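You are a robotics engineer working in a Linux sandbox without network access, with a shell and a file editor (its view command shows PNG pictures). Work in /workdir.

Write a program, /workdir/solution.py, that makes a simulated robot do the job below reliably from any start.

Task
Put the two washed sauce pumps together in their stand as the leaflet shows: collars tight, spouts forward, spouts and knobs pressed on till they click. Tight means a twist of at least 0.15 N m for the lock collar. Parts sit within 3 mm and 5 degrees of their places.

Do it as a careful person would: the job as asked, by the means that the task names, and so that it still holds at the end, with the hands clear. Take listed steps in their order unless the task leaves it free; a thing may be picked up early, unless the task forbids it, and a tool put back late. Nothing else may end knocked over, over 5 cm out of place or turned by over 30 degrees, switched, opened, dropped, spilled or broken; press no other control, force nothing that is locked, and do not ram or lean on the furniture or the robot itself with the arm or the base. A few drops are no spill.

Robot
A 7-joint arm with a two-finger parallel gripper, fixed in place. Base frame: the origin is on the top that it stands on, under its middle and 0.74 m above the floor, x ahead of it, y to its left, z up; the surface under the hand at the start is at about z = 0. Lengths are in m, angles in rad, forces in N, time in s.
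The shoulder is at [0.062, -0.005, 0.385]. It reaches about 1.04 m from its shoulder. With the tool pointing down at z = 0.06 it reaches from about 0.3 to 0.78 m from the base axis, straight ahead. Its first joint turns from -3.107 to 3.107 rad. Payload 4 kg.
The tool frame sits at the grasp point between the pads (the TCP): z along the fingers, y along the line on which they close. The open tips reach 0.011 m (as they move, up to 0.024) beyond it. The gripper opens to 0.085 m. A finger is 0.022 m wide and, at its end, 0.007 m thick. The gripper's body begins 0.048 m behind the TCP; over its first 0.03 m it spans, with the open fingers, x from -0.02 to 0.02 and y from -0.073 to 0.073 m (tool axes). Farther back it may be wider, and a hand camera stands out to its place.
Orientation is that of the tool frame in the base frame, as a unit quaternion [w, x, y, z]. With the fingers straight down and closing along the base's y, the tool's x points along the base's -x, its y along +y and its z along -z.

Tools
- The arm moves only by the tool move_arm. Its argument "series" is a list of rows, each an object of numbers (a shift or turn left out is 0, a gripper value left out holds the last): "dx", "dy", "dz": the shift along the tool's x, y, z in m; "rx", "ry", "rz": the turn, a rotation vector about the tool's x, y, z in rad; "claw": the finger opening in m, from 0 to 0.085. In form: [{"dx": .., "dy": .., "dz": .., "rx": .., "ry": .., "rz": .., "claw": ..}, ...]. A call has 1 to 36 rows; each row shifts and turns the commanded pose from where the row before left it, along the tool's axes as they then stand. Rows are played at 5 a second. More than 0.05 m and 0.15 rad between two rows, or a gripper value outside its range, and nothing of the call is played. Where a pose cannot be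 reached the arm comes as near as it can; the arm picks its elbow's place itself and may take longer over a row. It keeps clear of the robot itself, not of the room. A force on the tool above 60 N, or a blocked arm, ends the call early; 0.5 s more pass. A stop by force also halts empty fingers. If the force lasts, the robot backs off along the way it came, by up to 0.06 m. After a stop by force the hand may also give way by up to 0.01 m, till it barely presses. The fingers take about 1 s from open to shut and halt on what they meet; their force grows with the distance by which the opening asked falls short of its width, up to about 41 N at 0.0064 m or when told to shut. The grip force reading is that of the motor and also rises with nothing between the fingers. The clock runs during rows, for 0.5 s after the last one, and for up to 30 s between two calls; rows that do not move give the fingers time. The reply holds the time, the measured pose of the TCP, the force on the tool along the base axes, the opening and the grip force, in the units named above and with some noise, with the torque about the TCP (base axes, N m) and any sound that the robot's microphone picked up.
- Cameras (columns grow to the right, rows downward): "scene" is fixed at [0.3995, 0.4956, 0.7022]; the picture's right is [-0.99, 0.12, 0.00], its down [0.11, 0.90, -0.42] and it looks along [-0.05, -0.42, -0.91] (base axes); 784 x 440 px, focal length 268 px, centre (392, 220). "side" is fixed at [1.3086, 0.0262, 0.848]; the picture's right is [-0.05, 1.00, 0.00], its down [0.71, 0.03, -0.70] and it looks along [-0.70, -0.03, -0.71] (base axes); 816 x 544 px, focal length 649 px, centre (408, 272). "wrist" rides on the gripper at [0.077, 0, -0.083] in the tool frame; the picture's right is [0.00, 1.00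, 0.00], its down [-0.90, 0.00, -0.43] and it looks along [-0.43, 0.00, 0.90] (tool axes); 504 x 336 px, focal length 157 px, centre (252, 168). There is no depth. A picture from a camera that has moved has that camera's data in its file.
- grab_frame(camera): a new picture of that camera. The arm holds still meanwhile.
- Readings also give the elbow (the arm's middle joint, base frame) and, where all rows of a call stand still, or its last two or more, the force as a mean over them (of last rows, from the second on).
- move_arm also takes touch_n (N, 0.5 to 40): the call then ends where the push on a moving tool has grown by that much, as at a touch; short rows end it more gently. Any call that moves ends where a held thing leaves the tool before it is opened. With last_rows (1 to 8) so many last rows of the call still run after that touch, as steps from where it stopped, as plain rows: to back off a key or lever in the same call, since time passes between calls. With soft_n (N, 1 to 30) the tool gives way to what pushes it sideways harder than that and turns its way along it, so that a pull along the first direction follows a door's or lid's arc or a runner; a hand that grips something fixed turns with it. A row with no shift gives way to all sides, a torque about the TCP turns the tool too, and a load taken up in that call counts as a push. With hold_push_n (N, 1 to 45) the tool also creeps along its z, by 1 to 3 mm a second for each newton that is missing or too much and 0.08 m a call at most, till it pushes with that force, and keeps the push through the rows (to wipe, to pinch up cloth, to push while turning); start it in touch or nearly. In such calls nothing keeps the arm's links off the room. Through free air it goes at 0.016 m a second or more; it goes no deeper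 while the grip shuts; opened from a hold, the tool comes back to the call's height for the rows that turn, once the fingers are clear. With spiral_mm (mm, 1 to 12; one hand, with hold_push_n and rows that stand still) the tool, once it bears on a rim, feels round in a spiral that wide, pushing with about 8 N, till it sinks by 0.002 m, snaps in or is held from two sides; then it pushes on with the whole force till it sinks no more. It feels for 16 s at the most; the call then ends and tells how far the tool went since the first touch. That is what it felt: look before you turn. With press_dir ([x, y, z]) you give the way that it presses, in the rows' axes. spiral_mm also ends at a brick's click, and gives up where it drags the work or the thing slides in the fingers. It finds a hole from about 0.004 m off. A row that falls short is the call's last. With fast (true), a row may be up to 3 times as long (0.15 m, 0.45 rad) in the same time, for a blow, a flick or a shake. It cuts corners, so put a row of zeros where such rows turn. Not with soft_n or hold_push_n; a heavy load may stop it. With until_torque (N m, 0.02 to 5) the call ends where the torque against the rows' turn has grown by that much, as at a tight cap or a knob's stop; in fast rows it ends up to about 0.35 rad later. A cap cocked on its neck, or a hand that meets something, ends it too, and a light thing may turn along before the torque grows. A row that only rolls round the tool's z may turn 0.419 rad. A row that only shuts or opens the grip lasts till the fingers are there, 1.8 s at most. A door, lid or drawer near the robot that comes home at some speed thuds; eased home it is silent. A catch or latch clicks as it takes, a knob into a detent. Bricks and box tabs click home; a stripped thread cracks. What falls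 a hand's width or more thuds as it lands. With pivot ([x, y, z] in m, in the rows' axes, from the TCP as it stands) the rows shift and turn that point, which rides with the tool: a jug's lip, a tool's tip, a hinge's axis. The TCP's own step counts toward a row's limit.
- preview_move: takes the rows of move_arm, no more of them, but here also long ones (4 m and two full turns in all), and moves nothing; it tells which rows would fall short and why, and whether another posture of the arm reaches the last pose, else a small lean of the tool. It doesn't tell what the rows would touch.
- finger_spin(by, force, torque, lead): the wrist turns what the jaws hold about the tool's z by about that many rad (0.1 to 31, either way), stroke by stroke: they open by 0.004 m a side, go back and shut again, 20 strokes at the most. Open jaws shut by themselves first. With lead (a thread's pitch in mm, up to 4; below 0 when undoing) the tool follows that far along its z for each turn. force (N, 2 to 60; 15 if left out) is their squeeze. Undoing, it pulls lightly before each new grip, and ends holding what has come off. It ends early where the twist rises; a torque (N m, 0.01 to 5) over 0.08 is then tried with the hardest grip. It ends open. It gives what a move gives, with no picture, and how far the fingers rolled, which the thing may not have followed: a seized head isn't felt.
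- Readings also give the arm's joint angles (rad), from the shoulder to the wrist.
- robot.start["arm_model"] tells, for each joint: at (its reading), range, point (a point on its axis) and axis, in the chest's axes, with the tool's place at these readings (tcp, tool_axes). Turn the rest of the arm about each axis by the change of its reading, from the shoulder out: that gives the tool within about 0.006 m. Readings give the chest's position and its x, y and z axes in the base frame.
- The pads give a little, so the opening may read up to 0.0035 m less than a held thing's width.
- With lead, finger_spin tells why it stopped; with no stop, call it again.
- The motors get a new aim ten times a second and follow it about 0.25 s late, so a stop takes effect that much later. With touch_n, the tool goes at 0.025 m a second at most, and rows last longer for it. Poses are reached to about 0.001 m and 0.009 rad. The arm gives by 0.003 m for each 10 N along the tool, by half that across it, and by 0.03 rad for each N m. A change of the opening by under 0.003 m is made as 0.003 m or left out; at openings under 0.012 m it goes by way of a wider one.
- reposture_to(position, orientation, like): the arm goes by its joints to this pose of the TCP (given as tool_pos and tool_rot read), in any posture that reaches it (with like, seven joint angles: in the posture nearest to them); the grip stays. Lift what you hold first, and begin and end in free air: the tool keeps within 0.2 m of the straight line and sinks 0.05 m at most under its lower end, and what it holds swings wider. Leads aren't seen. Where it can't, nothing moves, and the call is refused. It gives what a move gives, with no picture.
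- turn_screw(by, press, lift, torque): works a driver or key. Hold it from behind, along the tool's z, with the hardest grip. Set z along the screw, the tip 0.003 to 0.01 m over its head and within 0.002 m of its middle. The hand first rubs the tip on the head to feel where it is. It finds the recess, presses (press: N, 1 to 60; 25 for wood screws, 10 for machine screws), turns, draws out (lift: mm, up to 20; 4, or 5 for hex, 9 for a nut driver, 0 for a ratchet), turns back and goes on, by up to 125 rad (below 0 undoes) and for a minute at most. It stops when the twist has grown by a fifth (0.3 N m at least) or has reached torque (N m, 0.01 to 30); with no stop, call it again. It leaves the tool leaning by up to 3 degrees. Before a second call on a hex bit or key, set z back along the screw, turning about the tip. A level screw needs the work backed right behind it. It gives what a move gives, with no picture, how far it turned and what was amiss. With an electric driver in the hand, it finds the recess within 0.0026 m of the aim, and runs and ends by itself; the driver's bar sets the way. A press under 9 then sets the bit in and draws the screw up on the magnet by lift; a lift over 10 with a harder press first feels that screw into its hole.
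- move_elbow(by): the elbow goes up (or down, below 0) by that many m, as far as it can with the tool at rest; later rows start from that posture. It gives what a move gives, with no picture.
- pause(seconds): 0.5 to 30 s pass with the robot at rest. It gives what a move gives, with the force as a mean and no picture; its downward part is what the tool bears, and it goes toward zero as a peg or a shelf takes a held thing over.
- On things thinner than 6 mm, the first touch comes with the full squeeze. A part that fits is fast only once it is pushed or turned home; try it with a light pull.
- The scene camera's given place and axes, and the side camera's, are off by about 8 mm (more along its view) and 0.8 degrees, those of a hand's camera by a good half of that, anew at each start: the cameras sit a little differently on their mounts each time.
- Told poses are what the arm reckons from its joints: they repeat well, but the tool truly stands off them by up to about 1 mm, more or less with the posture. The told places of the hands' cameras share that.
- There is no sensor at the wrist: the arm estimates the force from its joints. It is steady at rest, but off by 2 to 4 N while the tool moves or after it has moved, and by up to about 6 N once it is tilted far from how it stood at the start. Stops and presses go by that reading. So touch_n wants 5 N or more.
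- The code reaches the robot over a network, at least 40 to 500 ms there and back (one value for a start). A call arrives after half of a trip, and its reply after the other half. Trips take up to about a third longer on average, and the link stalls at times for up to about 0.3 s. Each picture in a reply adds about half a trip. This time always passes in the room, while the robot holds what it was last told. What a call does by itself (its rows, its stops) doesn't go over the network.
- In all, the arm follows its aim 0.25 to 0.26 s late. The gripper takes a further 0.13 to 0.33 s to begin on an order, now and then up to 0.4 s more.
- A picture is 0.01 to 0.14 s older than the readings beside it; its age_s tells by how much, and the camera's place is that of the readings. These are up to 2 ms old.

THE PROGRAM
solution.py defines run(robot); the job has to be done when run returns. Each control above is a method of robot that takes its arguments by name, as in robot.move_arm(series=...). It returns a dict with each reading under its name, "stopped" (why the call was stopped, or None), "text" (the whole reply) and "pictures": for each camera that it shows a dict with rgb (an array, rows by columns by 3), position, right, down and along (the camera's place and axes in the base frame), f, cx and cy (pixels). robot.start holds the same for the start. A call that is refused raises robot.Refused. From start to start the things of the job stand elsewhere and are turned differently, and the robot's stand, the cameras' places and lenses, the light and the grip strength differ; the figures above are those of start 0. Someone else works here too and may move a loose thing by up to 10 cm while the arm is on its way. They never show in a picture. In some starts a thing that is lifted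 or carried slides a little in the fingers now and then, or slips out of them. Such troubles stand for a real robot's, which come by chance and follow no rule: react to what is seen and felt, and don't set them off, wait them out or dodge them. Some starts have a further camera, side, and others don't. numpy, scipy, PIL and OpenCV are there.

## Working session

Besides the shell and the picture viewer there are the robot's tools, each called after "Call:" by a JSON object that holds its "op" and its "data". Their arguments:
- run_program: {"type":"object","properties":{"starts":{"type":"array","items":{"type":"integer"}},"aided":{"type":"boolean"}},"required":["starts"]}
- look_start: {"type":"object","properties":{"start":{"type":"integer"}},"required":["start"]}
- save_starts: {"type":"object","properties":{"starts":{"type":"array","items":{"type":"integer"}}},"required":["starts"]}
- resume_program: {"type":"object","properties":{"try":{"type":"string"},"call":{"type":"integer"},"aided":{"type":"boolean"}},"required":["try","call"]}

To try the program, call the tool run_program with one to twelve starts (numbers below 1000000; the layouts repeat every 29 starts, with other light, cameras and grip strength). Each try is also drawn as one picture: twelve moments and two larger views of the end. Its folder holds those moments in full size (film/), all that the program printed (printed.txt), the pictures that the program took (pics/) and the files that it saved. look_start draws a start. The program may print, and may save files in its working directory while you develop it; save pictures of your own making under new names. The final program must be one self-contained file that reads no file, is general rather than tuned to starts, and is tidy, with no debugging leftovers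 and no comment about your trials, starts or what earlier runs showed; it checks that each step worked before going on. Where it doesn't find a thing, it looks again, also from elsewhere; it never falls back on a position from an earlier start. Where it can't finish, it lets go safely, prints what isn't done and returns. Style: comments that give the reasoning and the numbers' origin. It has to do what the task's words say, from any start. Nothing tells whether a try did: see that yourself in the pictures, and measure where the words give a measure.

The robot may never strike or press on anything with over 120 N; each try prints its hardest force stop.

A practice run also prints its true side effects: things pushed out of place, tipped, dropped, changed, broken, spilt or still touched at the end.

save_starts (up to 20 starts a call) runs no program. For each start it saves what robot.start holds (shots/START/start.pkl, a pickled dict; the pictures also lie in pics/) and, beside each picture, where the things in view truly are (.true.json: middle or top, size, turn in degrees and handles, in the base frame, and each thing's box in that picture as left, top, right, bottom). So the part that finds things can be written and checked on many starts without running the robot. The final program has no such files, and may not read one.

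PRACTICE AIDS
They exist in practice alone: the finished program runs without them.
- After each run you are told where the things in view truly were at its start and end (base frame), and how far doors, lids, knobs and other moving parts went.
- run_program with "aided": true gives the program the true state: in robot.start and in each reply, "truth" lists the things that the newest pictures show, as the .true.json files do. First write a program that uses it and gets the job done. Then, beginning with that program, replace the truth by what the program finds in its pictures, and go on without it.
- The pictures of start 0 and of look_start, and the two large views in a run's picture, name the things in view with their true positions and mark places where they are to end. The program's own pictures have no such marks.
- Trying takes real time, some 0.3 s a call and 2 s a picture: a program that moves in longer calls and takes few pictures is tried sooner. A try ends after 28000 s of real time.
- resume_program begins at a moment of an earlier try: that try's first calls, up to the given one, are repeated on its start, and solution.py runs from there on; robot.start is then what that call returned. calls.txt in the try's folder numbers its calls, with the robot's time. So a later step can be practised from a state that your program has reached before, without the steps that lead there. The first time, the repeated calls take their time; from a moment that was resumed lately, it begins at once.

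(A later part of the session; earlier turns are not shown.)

```bash
cd /workdir && ls && wc -l src/*.py
```

```text
build.py
dev
pics
runs
shots
solution.py
src
start0
   95 src/a_base.py
  157 src/b_shape.py
  243 src/c_models.py
  262 src/d_vision.py
  159 src/e_arm.py
  160 src/f_room.py
  116 src/g_find.py
   28 src/h_survey.py
 1220 total
```

```bash
cd /workdir && cat src/a_base.py src/b_shape.py
```

```text
import functools
import itertools

import numpy as np
import cv2
from scipy import ndimage
from scipy.spatial.transform import Rotation

MM = 0.001
DEG = np.pi / 180
EX, EY, EZ = np.eye(3)


# ---------------------------------------------------------------------------
# Rigid motions. A pose is a 4 x 4 matrix, in metres.
# ---------------------------------------------------------------------------

def norm(v):
    return np.linalg.norm(v, axis=-1)


def unit(v):
    v = np.asarray(v, float)
    return v / np.maximum(norm(v), 1e-12)[..., None]


def rot(v):
    return cv2.Rodrigues(np.asarray(v, float))[0]


def rotvec(R):
    return Rotation.from_matrix(R).as_rotvec()


def pose(p=(0, 0, 0), R=None):
    T = np.eye(4)
    T[:3, 3] = p
    if R is not None:
        T[:3, :3] = R
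    return T


def turn(axis, angle):
    return pose(R=rot(np.asarray(axis) * angle))


def flat(x, y, z=0.0, yaw=0.0):
    """An upright pose."""
    return pose((x, y, z), rot(EZ * yaw))


def up(h):
    return pose((0, 0, h))


def inv(T):
    return pose(-T[:3, :3].T @ T[:3, 3], T[:3, :3].T)


def apply(T, P):
    return np.asarray(P) @ T[:3, :3].T + T[:3, 3]


def yaw_of(T):
    return np.arctan2(T[1, 0] - T[0, 1], T[0, 0] + T[1, 1])


def tilt_of(T):
    return np.arccos(np.clip(T[2, 2], -1, 1))


def wrap(a):
    return (a + np.pi) % (2 * np.pi) - np.pi


def between(a, b):
    """The shortest rotation that takes the direction a to b."""
    axis = np.cross(a, b)
    return rot(unit(axis) * np.arctan2(norm(axis), np.dot(a, b)))


def gap(A, B):
    """Distance and angle between two poses."""
    return norm(A[:3, 3] - B[:3, 3]), norm(rotvec(A[:3, :3].T @ B[:3, :3]))


def blend(A, B, s):
    step = rotvec(A[:3, :3].T @ B[:3, :3]) * s
    return pose(A[:3, 3] + s * (B[:3, 3] - A[:3, 3]), A[:3, :3] @ rot(step))


def across(axis):
    """Two unit vectors square to an axis and to each other."""
    u = unit(np.cross(axis, EX if abs(axis[0]) < 0.9 else EY))
    return u, np.cross(axis, u)


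# ---------------------------------------------------------------------------
# Shapes: the edges that a camera sees, and the solids that hide or block.
# ---------------------------------------------------------------------------

class Shape:
    """A rigid thing made of boxes and rods. It is described in mm and kept in m.

    An edge sample has a point, a tangent, and a shade: a direction in which the
    picture gets brighter across the edge, or zero where that can't be told.
    """

    def __init__(self, step=3.0):
        self.step = step
        self.fixed = np.zeros((0, 9))
        self.rounds = np.zeros((0, 9))
        self.boxes = np.zeros((0, 6))
        self.rods = np.zeros((0, 7))

    def _spread(self, length):
        n = max(2, round(length / self.step))
        return ((np.arange(n) + 0.5) / n)[:, None]

    def _add(self, P, T, shade):
        rows = np.hstack(np.broadcast_arrays(P * MM, T, np.asarray(shade, float)))
        self.fixed = np.vstack([self.fixed, rows])

    def line(self, a, b, shade=(0, 0, 0)):
        a, b = np.array(a, float), np.array(b, float)
        self._add(a + self._spread(norm(b - a)) * (b - a), unit(b - a), shade)

    def frame(self, x0, x1, y0, y1, z, shade=0, corner=0):
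        """A level rectangle; shade 1 is brighter outside, -1 brighter inside."""
        for x, side in ((x0, -1), (x1, 1)):
            self.line((x, y0 + corner, z), (x, y1 - corner, z), shade * side * EX)
        for y, side in ((y0, -1), (y1, 1)):
            self.line((x0 + corner, y, z), (x1 - corner, y, z), shade * side * EY)

    def circle(self, centre, r, shade=0):
        """A level circle; shade as for a frame."""
        a = 2 * np.pi * self._spread(max(2 * np.pi * r, 16 * self.step))
        out = np.cos(a) * EX + np.sin(a) * EY
        self._add(np.array(centre) + r * out, np.cross(EZ, out), shade * out)

    def outline(self, a, b, r, r2=None):
        """The two flanks of a rod or cone, which depend on the point of view."""
        a, b = np.array(a, float), np.array(b, float)
        s = self._spread(norm(b - a))
        r2 = r if r2 is None else r2
        rows = np.broadcast_arrays((a + s * (b - a)) * MM, unit(b - a))
        rest = np.broadcast_arrays((r + s * (r2 - r)) * MM, (r2 - r) / norm(b - a), 0.0)
        self.rounds = np.vstack([self.rounds, np.hstack([*rows, *rest])])

    def sphere(self, centre, r):
        a = np.pi * (np.arange(12) + 0.5) / 12
        rows = [[*np.array(centre) * MM, 0, 0, 0, r * MM, t, 1] for t in a]
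        self.rounds = np.vstack([self.rounds, rows])

    def box(self, x0, x1, y0, y1, z0, z1):
        self.boxes = np.vstack([self.boxes, np.array([x0, y0, z0, x1, y1, z1]) * MM])

    def rod(self, a, b, r):
        self.rods = np.vstack([self.rods, np.array([*a, *b, r]) * MM])

    def drum(self, x, r, z0, z1, ends=(True, True)):
        """An upright cylinder with its edges."""
        self.rod((x, 0, z0), (x, 0, z1), r)
        self.outline((x, 0, z0), (x, 0, z1), r)
        for z, seen in zip((z0, z1), ends):
            if seen:
                self.circle((x, 0, z), r)

    def edges(self, eye):
        """Points, tangents and shades of all edges for an eye in the shape's frame."""
        if not len(self.rounds):
            return self.fixed[:, :3], self.fixed[:, 3:6], self.fixed[:, 6:]
        C, A = self.rounds[:, :3], self.rounds[:, 3:6]
        r, slope, ball = self.rounds[:, 6], self.rounds[:, 7], self.rounds[:, 8] > 0
        sight = eye - C
        high = np.sum(sight * A, 1)
        toward = sight - high[:, None] * A
        far = np.maximum(norm(toward), 1e-6)
        toward = toward / far[:, None]
        side = np.cross(A, toward)
        lean = np.where(ball, r / far, (r + slope * high) / far)
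        if ball.any():
            u, v = across(toward[ball][0])
            side[ball] = np.outer(np.cos(slope[ball]), u) + np.outer(np.sin(slope[ball]), v)
        # An eye within the cone sees no flank; the samples then sink into the solid.
        r = np.where(np.abs(lean) < 1, r, 0)[:, None]
        lean = np.clip(lean, -1, 1)[:, None]
        P, T = [self.fixed[:, :3]], [self.fixed[:, 3:6]]
        for sign in (1, -1):
            out = lean * toward + sign * np.sqrt(1 - lean ** 2) * side
            P.append(C + r * out)
            T.append(np.where(ball[:, None], np.cross(toward, side), A + slope[:, None] * out))
        return np.vstack(P), np.vstack(T), np.vstack([self.fixed[:, 6:], np.zeros((2 * len(C), 3))])

    def hides(self, P, eye, grow=-0.3 * MM):
        """Whether a solid lies between each point and the eye (all in the shape's frame)."""
        D = eye - P
        hidden = np.zeros(len(P), bool)
        if len(self.boxes):
            rate = 1 / np.where(np.abs(D) < 1e-9, 1e-9, D)[:, None]
            t0 = (self.boxes[:, :3] - grow - P[:, None]) * rate
            t1 = (self.boxes[:, 3:] + grow - P[:, None]) * rate
            enter = np.maximum(np.minimum(t0, t1).max(2), 0)
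            hidden |= (enter < np.minimum(np.maximum(t0, t1).min(2), 1)).any(1)
        if len(self.rods):
            start, span = self.rods[:, :3], self.rods[:, 3:6] - self.rods[:, :3]
            axis, offset = unit(span), P[:, None] - start
            h, dh = np.sum(offset * axis, 2), D @ axis.T
            dh = np.where(np.abs(dh) < 1e-9, 1e-9, dh)
            a = np.maximum(np.sum(D * D, 1)[:, None] - dh * dh, 1e-12)
            b = np.sum(offset * D[:, None], 2) - h * dh
            c = np.sum(offset * offset, 2) - h * h - (self.rods[:, 6] + grow) ** 2
            root = np.sqrt(np.maximum(b * b - a * c, 0))
            t0, t1 = (-grow - h) / dh, (norm(span) + grow - h) / dh
            enter = np.maximum(np.maximum((-b - root) / a, np.minimum(t0, t1)), 0)
            hidden |= (enter < np.minimum(np.minimum((root - b) / a, np.maximum(t0, t1)), 1)).any(1)
        return hidden

    def distance(self, P):
        """Signed distance of points (in the shape's frame) from the solids."""
        d = np.full(len(P), np.inf)
        for box in self.boxes:
            q = np.maximum(box[:3] - P, P - box[3:])
            d = np.minimum(d, norm(np.maximum(q, 0)) + np.minimum(q.max(1), 0))
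        for rod in self.rods:
            span, offset = rod[3:6] - rod[:3], P - rod[:3]
            h = offset @ unit(span)
            wide = np.sqrt(np.maximum(np.sum(offset * offset, 1) - h * h, 0)) - rod[6]
            long = np.maximum(-h, h - norm(span))
            outside = np.hypot(np.maximum(wide, 0), np.maximum(long, 0))
            d = np.minimum(d, outside + np.minimum(np.maximum(wide, long), 0))
        return d

    def cloud(self, step):
        """Points on the faces of the solids, about step mm apart."""
        def ticks(a, b):
            return np.linspace(a, b, max(2, round((b - a) / (step * MM)) + 1))

        points = []
        for box in self.boxes:
            grid = np.stack(np.meshgrid(*map(ticks, box[:3], box[3:])), -1).reshape(-1, 3)
            points.append(grid[((grid == box[:3]) | (grid == box[3:])).any(1)])
        for rod in self.rods:
            start, span, r = rod[:3], rod[3:6] - rod[:3], rod[6]
            u, v = across(unit(span))
            hoops = [(h, r) for h in ticks(0, norm(span))]
            hoops += [(h, q) for h in (0, norm(span)) for q in ticks(0, r)[:-1]]
            for h, q in hoops:
                a = np.linspace(0, 2 * np.pi, max(12, round(2 * np.pi * q / (step * MM))), False)
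                points.append(start + h * unit(span) + q * (np.outer(np.cos(a), u)
                                                            + np.outer(np.sin(a), v)))
        return np.vstack(points)
```

```bash
cd /workdir && cat src/c_models.py
```

```text
# ---------------------------------------------------------------------------
# The things of the job. All sizes are in mm and were measured in close pictures.
# A part's frame has z up and x forward as it is mounted, and its foot at z = 0.
# ---------------------------------------------------------------------------

UPRIGHT, ON_SIDE, UPSIDE_DOWN = (0, 0, -1), (1, 0, 0), (0, 0, 1)
MAT_TOP = 8 * MM


class Kind(Shape):
    """A shape with what is needed to find and to hold it.

    turns: how many turns about z look alike (0 for a round thing).
    rests: the directions, in its frame, that may point down when it lies loose.
    holds: where the pads may sit, as (from, to, width, closing way or None, cost):
           a line between two faces, or the axis of a round section.
    """

    def __init__(self, name, step, turns=1, rests=(UPRIGHT,), colour=None):
        super().__init__(step)
        self.name, self.turns, self.colour = name, turns, colour
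        self.rests = unit(rests)
        self.holds = []

    def hold(self, a, b, width, closing=None, cost=0.0):
        self.holds.append((np.array(a) * MM, np.array(b) * MM, width * MM, closing, cost))

    def finish(self, step=4):
        self.points = self.cloud(step)
        self.middle = (self.points.min(0) + self.points.max(0)) / 2
        self.radius = norm(self.points - self.middle).max()
        return self


def make_jar():
    k = Kind('jar', 4, 2, (UPRIGHT, ON_SIDE, (0, 1, 0)))
    k.frame(-54, 54, -29, 29, 108, shade=-1, corner=4)
    k.frame(-51, 51, -26, 26, 108, shade=1, corner=3)
    k.frame(-54, 54, -29, 29, 0, corner=4)
    k.box(-54, 54, -29, 29, 0, 3)
    for s in (-1, 1):
        k.box(*sorted((51 * s, 54 * s)), -29, 29, 0, 108)
        k.box(-54, 54, *sorted((26 * s, 29 * s)), 0, 108)
        for y in (-29, 29):
            k.line((54 * s, y, 4), (54 * s, y, 104))
        k.hold((38 * s, 0, 84), (38 * s, 0, 108), 58, EY, 1.5)
        k.hold((52.5 * s, 0, 84), (52.5 * s, 0, 108), 3, EX, 3.0)
        k.hold((0, 27.5 * s, 84), (0, 27.5 * s, 108), 3, EY, 3.0)
    k.hold((0, 0, 84), (0, 0, 108), 58, EY)
    return k.finish()


def make_cover():
    # Toppled, it rests on an edge of its plate and on the foot of its cylinder or riser.
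    k = Kind('cover', 4, 1, (UPRIGHT, (0, 1, -0.16), (0, -1, -0.16), (-1, 0, -0.25), (1, 0, -0.2)))
    k.frame(-56, 56, -31, 31, 93)
    k.frame(-56, 56, -31, 31, 90)
    k.box(-56, 56, -31, 31, 90, 93)
    k.box(-50, 50, -25, 25, 81, 90)
    k.drum(-17, 16.5, 0, 81, (True, False))
    k.drum(32, 5.75, 2, 81, (False, False))
    k.box(0, 32, -5.5, 5.5, 2, 12)
    k.step = 2.5
    k.drum(-17, 16.4, 93, 110)
    k.circle((-17, 0, 110), 13)
    k.drum(32, 11, 93, 102)
    k.circle((32, 0, 102), 7.8)
    # The plate's edges fix its heading in the fingers; the round neck does not.
    k.hold((-16, 0, 91.5), (6, 0, 91.5), 62, EY)
    k.hold((-17, 0, 94), (-17, 0, 110), 32.8, None, 1.5)
    k.hold((-17, 0, 50), (-17, 0, 76), 33, None, 3.0)
    return k.finish()


def make_ball():
    k = Kind('ball', 2, 0, colour='blue')
    k.sphere((0, 0, 8.5), 8.5)
    # Three drums stand for the sphere, and keep within its outline.
    for r, h in ((8, 2.8), (6, 6), (3, 8)):
        k.rod((0, 0, 8.5 - h), (0, 0, 8.5 + h), r)
    k.hold((0, 0, 7), (0, 0, 10), 17)
    return k.finish(3)


def make_plunger():
    k = Kind('plunger', 2.5, 0, (UPRIGHT, ON_SIDE))
    k.drum(0, 12.25, 0, 5)
    k.rod((0, 0, 5), (0, 0, 57), 10)
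    k.drum(0, 12.25, 57, 69)
    k.drum(0, 6, 69, 129, (False, True))
    k.drum(0, 3.75, 129, 137, (False, True))
    k.hold((0, 0, 104), (0, 0, 129), 12)
    k.hold((0, 0, 72), (0, 0, 94), 12, None, 1.0)
    return k.finish()


def make_collar():
    k = Kind('collar', 2.5, 0, (UPRIGHT, ON_SIDE, UPSIDE_DOWN), 'black')
    k.drum(0, 21.5, 0, 18)
    k.circle((0, 0, 18), 7)
    k.circle((0, 0, 0), 17.5)
    k.hold((0, 0, 2), (0, 0, 18), 43)
    return k.finish()


def make_ring():
    k = Kind('ring', 2, 0, (UPRIGHT, ON_SIDE), 'white')
    k.drum(0, 12, 0, 16)
    for z in (0, 16):
        k.circle((0, 0, z), 6.5, shade=1)
    k.hold((0, 0, 1), (0, 0, 16), 24)
    return k.finish(3)


def make_knob(colour):
    k = Kind(colour + ' knob', 2.5, 0, (UPRIGHT, UPSIDE_DOWN, (1, 0, -0.33)), colour)
    k.drum(0, 14, 0, 12, (True, False))
    k.drum(0, 18, 12, 22)
    k.rod((0, 0, 22), (0, 0, 26), 13)
    k.hold((0, 0, 12), (0, 0, 23), 36)
    return k.finish()


def make_valve():
    k = Kind('valve', 1.5, 0, (UPRIGHT, ON_SIDE), 'orange')
    k.drum(0, 6.6, 0, 16, (True, False))
    k.outline((0, 0, 16), (0, 0, 22), 6.6, 3.5)
    k.circle((0, 0, 22), 3.5)
    k.rod((0, 0, 16), (0, 0, 22), 3.5)
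    k.hold((0, 0, 5), (0, 0, 16), 13.2)
    return k.finish(3)


def make_spout():
    # It can't stand; it lies on the cup's shoulder and on the tube.
    k = Kind('spout', 2, 1, ((0, 1, 0.34), (0, -1, 0.34)))
    k.drum(0, 15, 0, 26.6)
    k.circle((0, 0, 0), 11.5)
    k.outline((0, 0, 26.6), (0, 0, 33), 15, 6.4)
    k.rod((0, 0, 26.6), (0, 0, 30), 10)
    tube = [(0, 0, 33), (0, 0, 48), (3.2, 0, 54.5), (10.3, 0, 57.6), (46, 0, 55.8), (54, 0, 51.6),
            (57.8, 0, 41)]
    for a, b in zip(tube, tube[1:]):
        k.outline(a, b, 5.4)
        k.rod(a, b, 5.4)
    # Flat pads on the tube's bend fix its heading; on the cup they do not.
    k.hold((2, 0, 36), (2, 0, 60), 10.8, EY)
    k.hold((0, 0, 3), (0, 0, 26), 30, None, 3.0)
    return k.finish(3)


BAY_PITCH = 97.6


def make_stand():
    k = Kind('stand', 4, 2)
    k.box(-61, 61, -85, 85, 0, 8)
    for y in (-BAY_PITCH / 2, BAY_PITCH / 2):
        k.frame(-57.8, 57.8, y - 33.2, y + 33.2, 47, shade=1, corner=3)
        k.frame(-62.3, 62.3, y - 36.8, y + 36.8, 47, shade=-1, corner=3)
        for s in (-1, 1):
            k.box(*sorted((58 * s, 62 * s)), y - 36.5, y + 36.5, 8, 47)
            k.box(-62, 62, *sorted((y + 33.5 * s, y + 36.5 * s)), 8, 47)
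    return k.finish(5)


PLUNGER_HOLDERS = ((-105.5, -83), (-105.5, -23.5))
SPOUT_PEGS = ((-123.6, 34.2), (-123.6, 88.4))
MAT_HALF = np.array([148, 108]) * MM


def make_mat(name):
    k = Kind(name, 5, 1, colour='green')
    k.frame(-148, 148, -108, 108, 8, shade=1, corner=6)
    k.box(-148, 148, -108, 108, 0, 8)
    if name == 'jar mat':
        for y in (-55.5, 55.5):
            k.box(-111, -28, y - 21, y + 21, 8, 41)
    else:
        for x, y in PLUNGER_HOLDERS:
            k.rod((x, y, 8), (x, y, 35), 17)
        for x, y in SPOUT_PEGS:
            k.rod((x, y, 8), (x, y, 21), 10.6)
        for y in (-77, -25):
            k.rod((116, y, 8), (116, y, 11), 7.5)
    return k.finish(6)


def make_leaflet():
    """The board in its own plane: z goes up along it, x out of its printed face."""
    k = Kind('leaflet', 6)
    corners = [(0, -210, 0), (0, 210, 0), (0, 210, 298), (0, -210, 298)]
    for a, b in zip(corners, corners[1:] + corners[:1]):
        k.line(a, b)
    k.box(-4, 0, -210, 210, 0, 298)
    return k.finish(8)


def make_pedestal():
    """The robot's own foot, plate, column and camera post, in the base frame."""
    k = Kind('pedestal', 6)
    k.rod((0, 0, 0), (0, 0, 30), 150)
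    k.box(-110, 122, -150, 232, 30, 92)
    k.rod((60, 0, 92), (60, 0, 440), 58)
    k.rod((-55, 190, 92), (-55, 190, 700), 45)
    return k.finish(12)


JAR, COVER, BALL, PLUNGER = make_jar(), make_cover(), make_ball(), make_plunger()
COLLAR, RING, VALVE, SPOUT = make_collar(), make_ring(), make_valve(), make_spout()
RED_KNOB, YELLOW_KNOB = make_knob('red'), make_knob('yellow')
STAND, LEAFLET, PEDESTAL = make_stand(), make_leaflet(), make_pedestal()
JAR_MAT, PARTS_MAT = make_mat('jar mat'), make_mat('parts mat')


def tip_reach(width):
    """How far the tips stand beyond the TCP: each finger swings on a link of 57.5 mm."""
    return np.sqrt((57.5 * MM) ** 2 - (width / 2 - 5.5 * MM) ** 2) - 33 * MM


@functools.lru_cache(maxsize=None)
def hand(width_mm):
    """The gripper and the wrist in the tool frame. All but the fingers has 3 mm to spare."""
    k, h, tip = Shape(), width_mm / 2, tip_reach(width_mm * MM) / MM
    for s in (-1, 1):
        k.box(-11, 11, *sorted((s * h, s * (h + 7))), tip - 38, tip)
        k.box(-11, 11, *sorted((s * (h + 6), s * (h + 13))), tip - 45, tip - 5)
        k.box(-16, 16, *sorted((s * (h + 10), s * (h + 25))), tip - 50, tip - 27)
        k.box(-20, 20, *sorted((s * (h + 4), s * (h + 39))), -70, tip - 36)
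    wide = max(69, h + 37)
    k.box(-23, 23, -wide, wide, -98, -44)
    k.rod((0, 0, -92), (0, 0, -200), 47)
    k.rod((0, 0, -200), (0, 0, -360), 58)
    k.box(-61, -30, -25, 25, -122, -79)
    k.box(40, 81, -49, 49, -175, -129)
    # The camera's own housing comes last: it blocks, but it hides nothing from the camera.
    k.box(30, 101, -16, 16, -130, -79)
    k.corners = k.cloud(40)
    k.seen = Shape()
    k.seen.boxes = k.boxes[:9]
    return k
```

```bash
cd /workdir && cat src/d_vision.py
```

```text
# ---------------------------------------------------------------------------
# Pictures, and fitting the shapes to the edges in them.
# ---------------------------------------------------------------------------

class Thing:
    """A thing at a pose, with the pictures that were taken since it last moved."""

    def __init__(self, kind, T, views=()):
        self.kind, self.T, self.views = kind, T, list(views)
        self.mounted = False
        self.failures = 0

    @property
    def middle(self):
        return apply(self.T, self.kind.middle)


# Hue ranges in degrees. Shade turns orange towards red, so the two overlap a little.
HUES = {'red': (-20, 9), 'orange': (7, 34), 'yellow': (36, 64), 'green': (100, 175),
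        'blue': (200, 250)}


class View:
    """A picture. mount is the camera's offset from its told pose, shared by its pictures."""

    def __init__(self, picture, mount, tool=None, width=None):
        self.f = picture['f']
        self.centre = np.array([picture['cx'], picture['cy']]) - 0.5
        u, _, v = np.linalg.svd(np.array([picture[k] for k in ('right', 'down', 'along')]).T)
        self.told, self.mount = pose(picture['position'], u @ v), mount
        self.tool, self.width, self.held = tool, width, None
        self.image = cv2.GaussianBlur(np.asarray(picture['rgb'], np.float32), (0, 0), 0.6)
        self.size = np.array(self.image.shape[1::-1])
        self.masks = {}

    @property
    def T(self):
        return self.told @ pose(self.mount[:3], rot(self.mount[3:]))

    def project(self, P):
        C = apply(inv(self.T), P)
        return self.centre + self.f * C[..., :2] / np.maximum(C[..., 2:], 1e-3)

    def at(self, image, pixels):
        pixels = np.asarray(pixels, np.float32)
        return cv2.remap(image, pixels[..., 0], pixels[..., 1], cv2.INTER_CUBIC,
                         borderMode=cv2.BORDER_REPLICATE)

    def shows(self, P, others=()):
        """Which points lie in the picture, hidden neither by the hand nor by these things."""
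        eye, pixels = self.T[:3, 3], self.project(P)
        shown = ((pixels > 4) & (pixels < self.size - 5)).all(1)
        blocks = [(t.kind, t.T, -0.3 * MM) for t in others]
        if self.tool is not None:
            blocks.append((hand(round(self.width / MM)).seen, self.tool, 1.2 * MM))
        for shape, T, grow in blocks:
            if shown.any():
                back = inv(T)
                shown[shown] = ~shape.hides(apply(back, P[shown]), apply(back, eye), grow)
        return shown

    def mask(self, colour):
        """1 where a pixel has that colour, 0 where not."""
        if colour not in self.masks:
            hue, strength, light = cv2.split(cv2.cvtColor(self.image, cv2.COLOR_RGB2HSV))
            if colour in HUES:
                low, high = HUES[colour]
                found = ((hue - low) % 360 < high - low) & (light > 25)
                found &= strength > (0.28 if colour == 'green' else 0.45)
            elif colour == 'black':
                found = (light < 0.52 * np.percentile(light, 85)) & (strength < 0.4)
            else:
                # White is what outshines its surroundings, within 12 px.
                around = cv2.medianBlur(light.astype(np.uint8), 25)
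                found = (light > 1.04 * around) & (strength < 0.22)
            self.masks[colour] = found.astype(np.float32)
        return self.masks[colour]

    def clear(self):
        """1 where the picture shows the room, 0 where it shows the hand or what that holds."""
        if 'clear' not in self.masks:
            mask = np.ones(self.size[::-1], np.float32)
            solids = []
            if self.tool is not None:
                for box in hand(round(self.width / MM)).seen.boxes:
                    corners = list(itertools.product(*box.reshape(2, 3).T))
                    solids.append(apply(self.tool, corners))
            if self.held is not None:
                solids.append(apply(self.held.T, self.held.kind.points))
            for solid in solids:
                hull = cv2.convexHull(self.project(solid).clip(-9999, 9999).astype(np.int32))
                cv2.fillConvexPoly(mask, hull, 0)
            self.masks['clear'] = cv2.erode(mask, np.ones((7, 7)), borderValue=0)
        return self.masks['clear']


class Trace:
    """The edges of one thing that one picture should show."""

    def __init__(self, thing, view, others):
        self.thing, self.view = thing, view
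        eye = view.T[:3, 3]
        local_eye = apply(inv(thing.T), eye)
        P = thing.kind.edges(local_eye)[0]
        index = np.flatnonzero(~thing.kind.hides(P, local_eye))
        self.whole = len(index)
        sight = thing.middle - eye
        near = []
        for other in itertools.chain(others, [view.held] if view.held else []):
            along = np.clip((other.middle - eye) @ sight / (sight @ sight), 0, 1)
            if (other is not thing and norm(eye + along * sight - other.middle)
                    < other.kind.radius + thing.kind.radius):
                near.append(other)
        self.index = index[view.shows(apply(thing.T, P[index]), near)]

    def locate(self):
        """Bring the samples to the thing's present pose; gives their weights."""
        view, T = self.view, self.thing.T
        P, tangent, shade = (a[self.index] for a in
                             self.thing.kind.edges(apply(inv(T), view.T[:3, 3])))
        self.points = apply(T, P)
        self.pixels = view.project(self.points)
        along = view.project(apply(T, P + MM * unit(tangent))) - self.pixels
        self.normals = unit(along)[:, ::-1] * (1, -1)
        # Light falls from above, so the shades hold only for a thing that is upright.
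        lit = view.project(apply(T, P + MM * shade * (T[2, 2] > 0.7))) - self.pixels
        self.signs = np.sign(np.sum(lit * self.normals, 1))
        # Samples less than 3 px apart tell much the same, and share their weight.
        return np.minimum(norm(along) * self.thing.kind.step / 3, 1)

    def slopes(self, reach):
        """The picture's contrast across each edge, at offsets of half a pixel."""
        offsets = np.arange(-reach - 1, reach + 1.01, 0.5)
        lines = self.view.at(self.view.image, self.pixels[:, None]
                             + offsets[:, None] * self.normals[:, None])
        change = lines[:, 2:] - lines[:, :-2]
        return offsets[1:-1], norm(change) * (self.signs[:, None] * change.sum(2) >= 0)

    def equations(self, reach):
        """Offsets to the edges found within reach px, weights, and their derivatives
        by the thing's motion about its middle and by the camera's mount."""
        weight = self.locate()
        offsets, slope = self.slopes(reach)
        inner = slope[:, 1:-1]
        peak = (inner >= slope[:, :-2]) & (inner > slope[:, 2:])
        appeal = peak * np.sqrt(inner) * np.exp(-(offsets[1:-1] / reach) ** 2)
        best, rows = appeal.argmax(1) + 1, np.arange(len(slope))
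        before, top, after = (slope[rows, best + k] for k in (-1, 0, 1))
        offset = offsets[best] + 0.25 * (before - after) / np.minimum(before - 2 * top + after, -1e-6)
        # Grain makes slopes of up to about 4 grey levels; from about 12 on an edge is plain.
        weight = weight * (appeal.max(1) > 0) * top ** 2 / (top ** 2 + 12 ** 2)
        weight = weight / (1 + (offset / (0.4 * reach)) ** 2) / EDGE_NOISE ** 2
        camera = self.view.T
        C = apply(inv(camera), self.points)
        depth = np.maximum(C[:, 2:], 0.01)
        pull = np.c_[self.normals, -np.sum(self.normals * C[:, :2] / depth, 1)] * self.view.f / depth
        world = pull @ camera[:3, :3].T
        by_thing = np.c_[world, np.cross(self.points - self.thing.middle, world)]
        return offset, weight, by_thing, -np.c_[pull, np.cross(C, pull)]

    def support(self):
        """For each sample its weight, and how well an edge runs right there (up to 1)."""
        weight = self.locate()
        offsets, slope = self.slopes(3)
        on = slope[:, np.abs(offsets) < 0.6].max(1)
        off = slope[:, np.abs(offsets) > 1.4]
        step = 0.5 * self.normals[:, ::-1] * (1, -1)
        ends = self.view.at(self.view.image, self.pixels[:, None] + np.stack([step, -step], 1))
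        lengthwise = norm(ends[:, 0] - ends[:, 1])
        # Grain and clutter change as much along the line as across; a shadow is no sharper
        # on the line than beside it.
        beside = np.minimum(off[:, :4].min(1), off[:, 4:].min(1))
        edge = np.maximum(on - 1.5 * lengthwise - beside, 0)
        return weight, edge / (edge + 0.25 * on + 4)


# An edge is placed to about this many px, counting what the simple shapes leave out.
EDGE_NOISE = 0.6
COARSE, FINE = (5, 4, 3, 2, 2, 1.5), (3, 2, 1.5, 1.5)


def spread(shift, lift, lean, heading):
    """Standard deviations of a pose, from mm and degrees."""
    return np.array([shift * MM, shift * MM, lift * MM, lean * DEG, lean * DEG, heading * DEG])


def traces(thing, views, others):
    found = (Trace(thing, view, others) for view in views)
    return [trace for trace in found if len(trace.index) > 5]


def nudge(thing, step):
    middle = thing.middle
    thing.T = pose(middle + step[:3], rot(step[3:])) @ pose(-middle) @ thing.T


def fit(thing, views, others, doubt, reaches=FINE, axes=np.eye(3)):
    """Move a thing onto its edges. doubt tells how far off it may be, along these axes."""
    both = np.kron(np.eye(2), axes)
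    prior = both @ np.diag(doubt ** -2.0) @ both.T
    moved = np.zeros(6)
    for k, reach in enumerate(reaches):
        if k % 2 == 0:
            seen = traces(thing, views, others)
        normal, right = prior.copy(), -prior @ moved
        for trace in seen:
            offset, weight, J, _ = trace.equations(reach)
            normal += J.T @ (J * weight[:, None])
            right += J.T @ (weight * offset)
        step = np.linalg.solve(normal, right)
        moved += step
        nudge(thing, step)


def support(thing, views, others):
    """How well the pictures bear out a thing's edges (0 to 1), and the share that is in sight."""
    seen = traces(thing, views, others)
    if not seen:
        return 0.0, 0.0
    weight, good = np.hstack([trace.support() for trace in seen])
    return weight @ good / weight.sum(), max(len(t.index) / t.whole for t in seen)


def paint(thing, views, others, colour):
    """The share of a thing's face that has a colour."""
    found = []
    for view in views:
        P = thing.kind.points
        P = P[~thing.kind.hides(P, apply(inv(thing.T), view.T[:3, 3]))]
        # Drawn in a little, as the colours blend at the outline.
        P = apply(thing.T, thing.kind.middle + 0.75 * (P - thing.kind.middle))
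        P = P[view.shows(P, [t for t in others if t is not thing])]
        if len(P):
            found.append(view.at(view.mask(colour), view.project(P)[None])[0])
    return float(np.hstack(found).mean()) if found else 0.0


def calibrate(mount, things, others, reaches):
    """Fit the hand camera's mount together with things that stand level at known heights."""
    # The mount is told to about 4 mm and half a degree.
    own = np.diag(np.repeat([4 * MM, 0.5 * DEG], 3) ** -2.0)
    each = np.diag(spread(20, 0.1, 0.05, 10) ** -2.0)
    for reach in reaches:
        normal, right, parts = own.copy(), -own @ mount, []
        for thing in things:
            A, B, b = each.copy(), np.zeros((6, 6)), np.zeros(6)
            for trace in traces(thing, thing.views, others):
                offset, weight, J, K = trace.equations(reach)
                A += J.T @ (J * weight[:, None])
                B += J.T @ (K * weight[:, None])
                b += J.T @ (weight * offset)
                normal += K.T @ (K * weight[:, None])
                right += K.T @ (weight * offset)
            normal -= B.T @ np.linalg.solve(A, B)
            right -= B.T @ np.linalg.solve(A, b)
            parts.append((A, B, b))
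        step = np.linalg.solve(normal, right)
        mount += step
        for thing, (A, B, b) in zip(things, parts):
            nudge(thing, np.linalg.solve(A, b - B @ step) * (1, 1, 0, 0, 0, 1))
```

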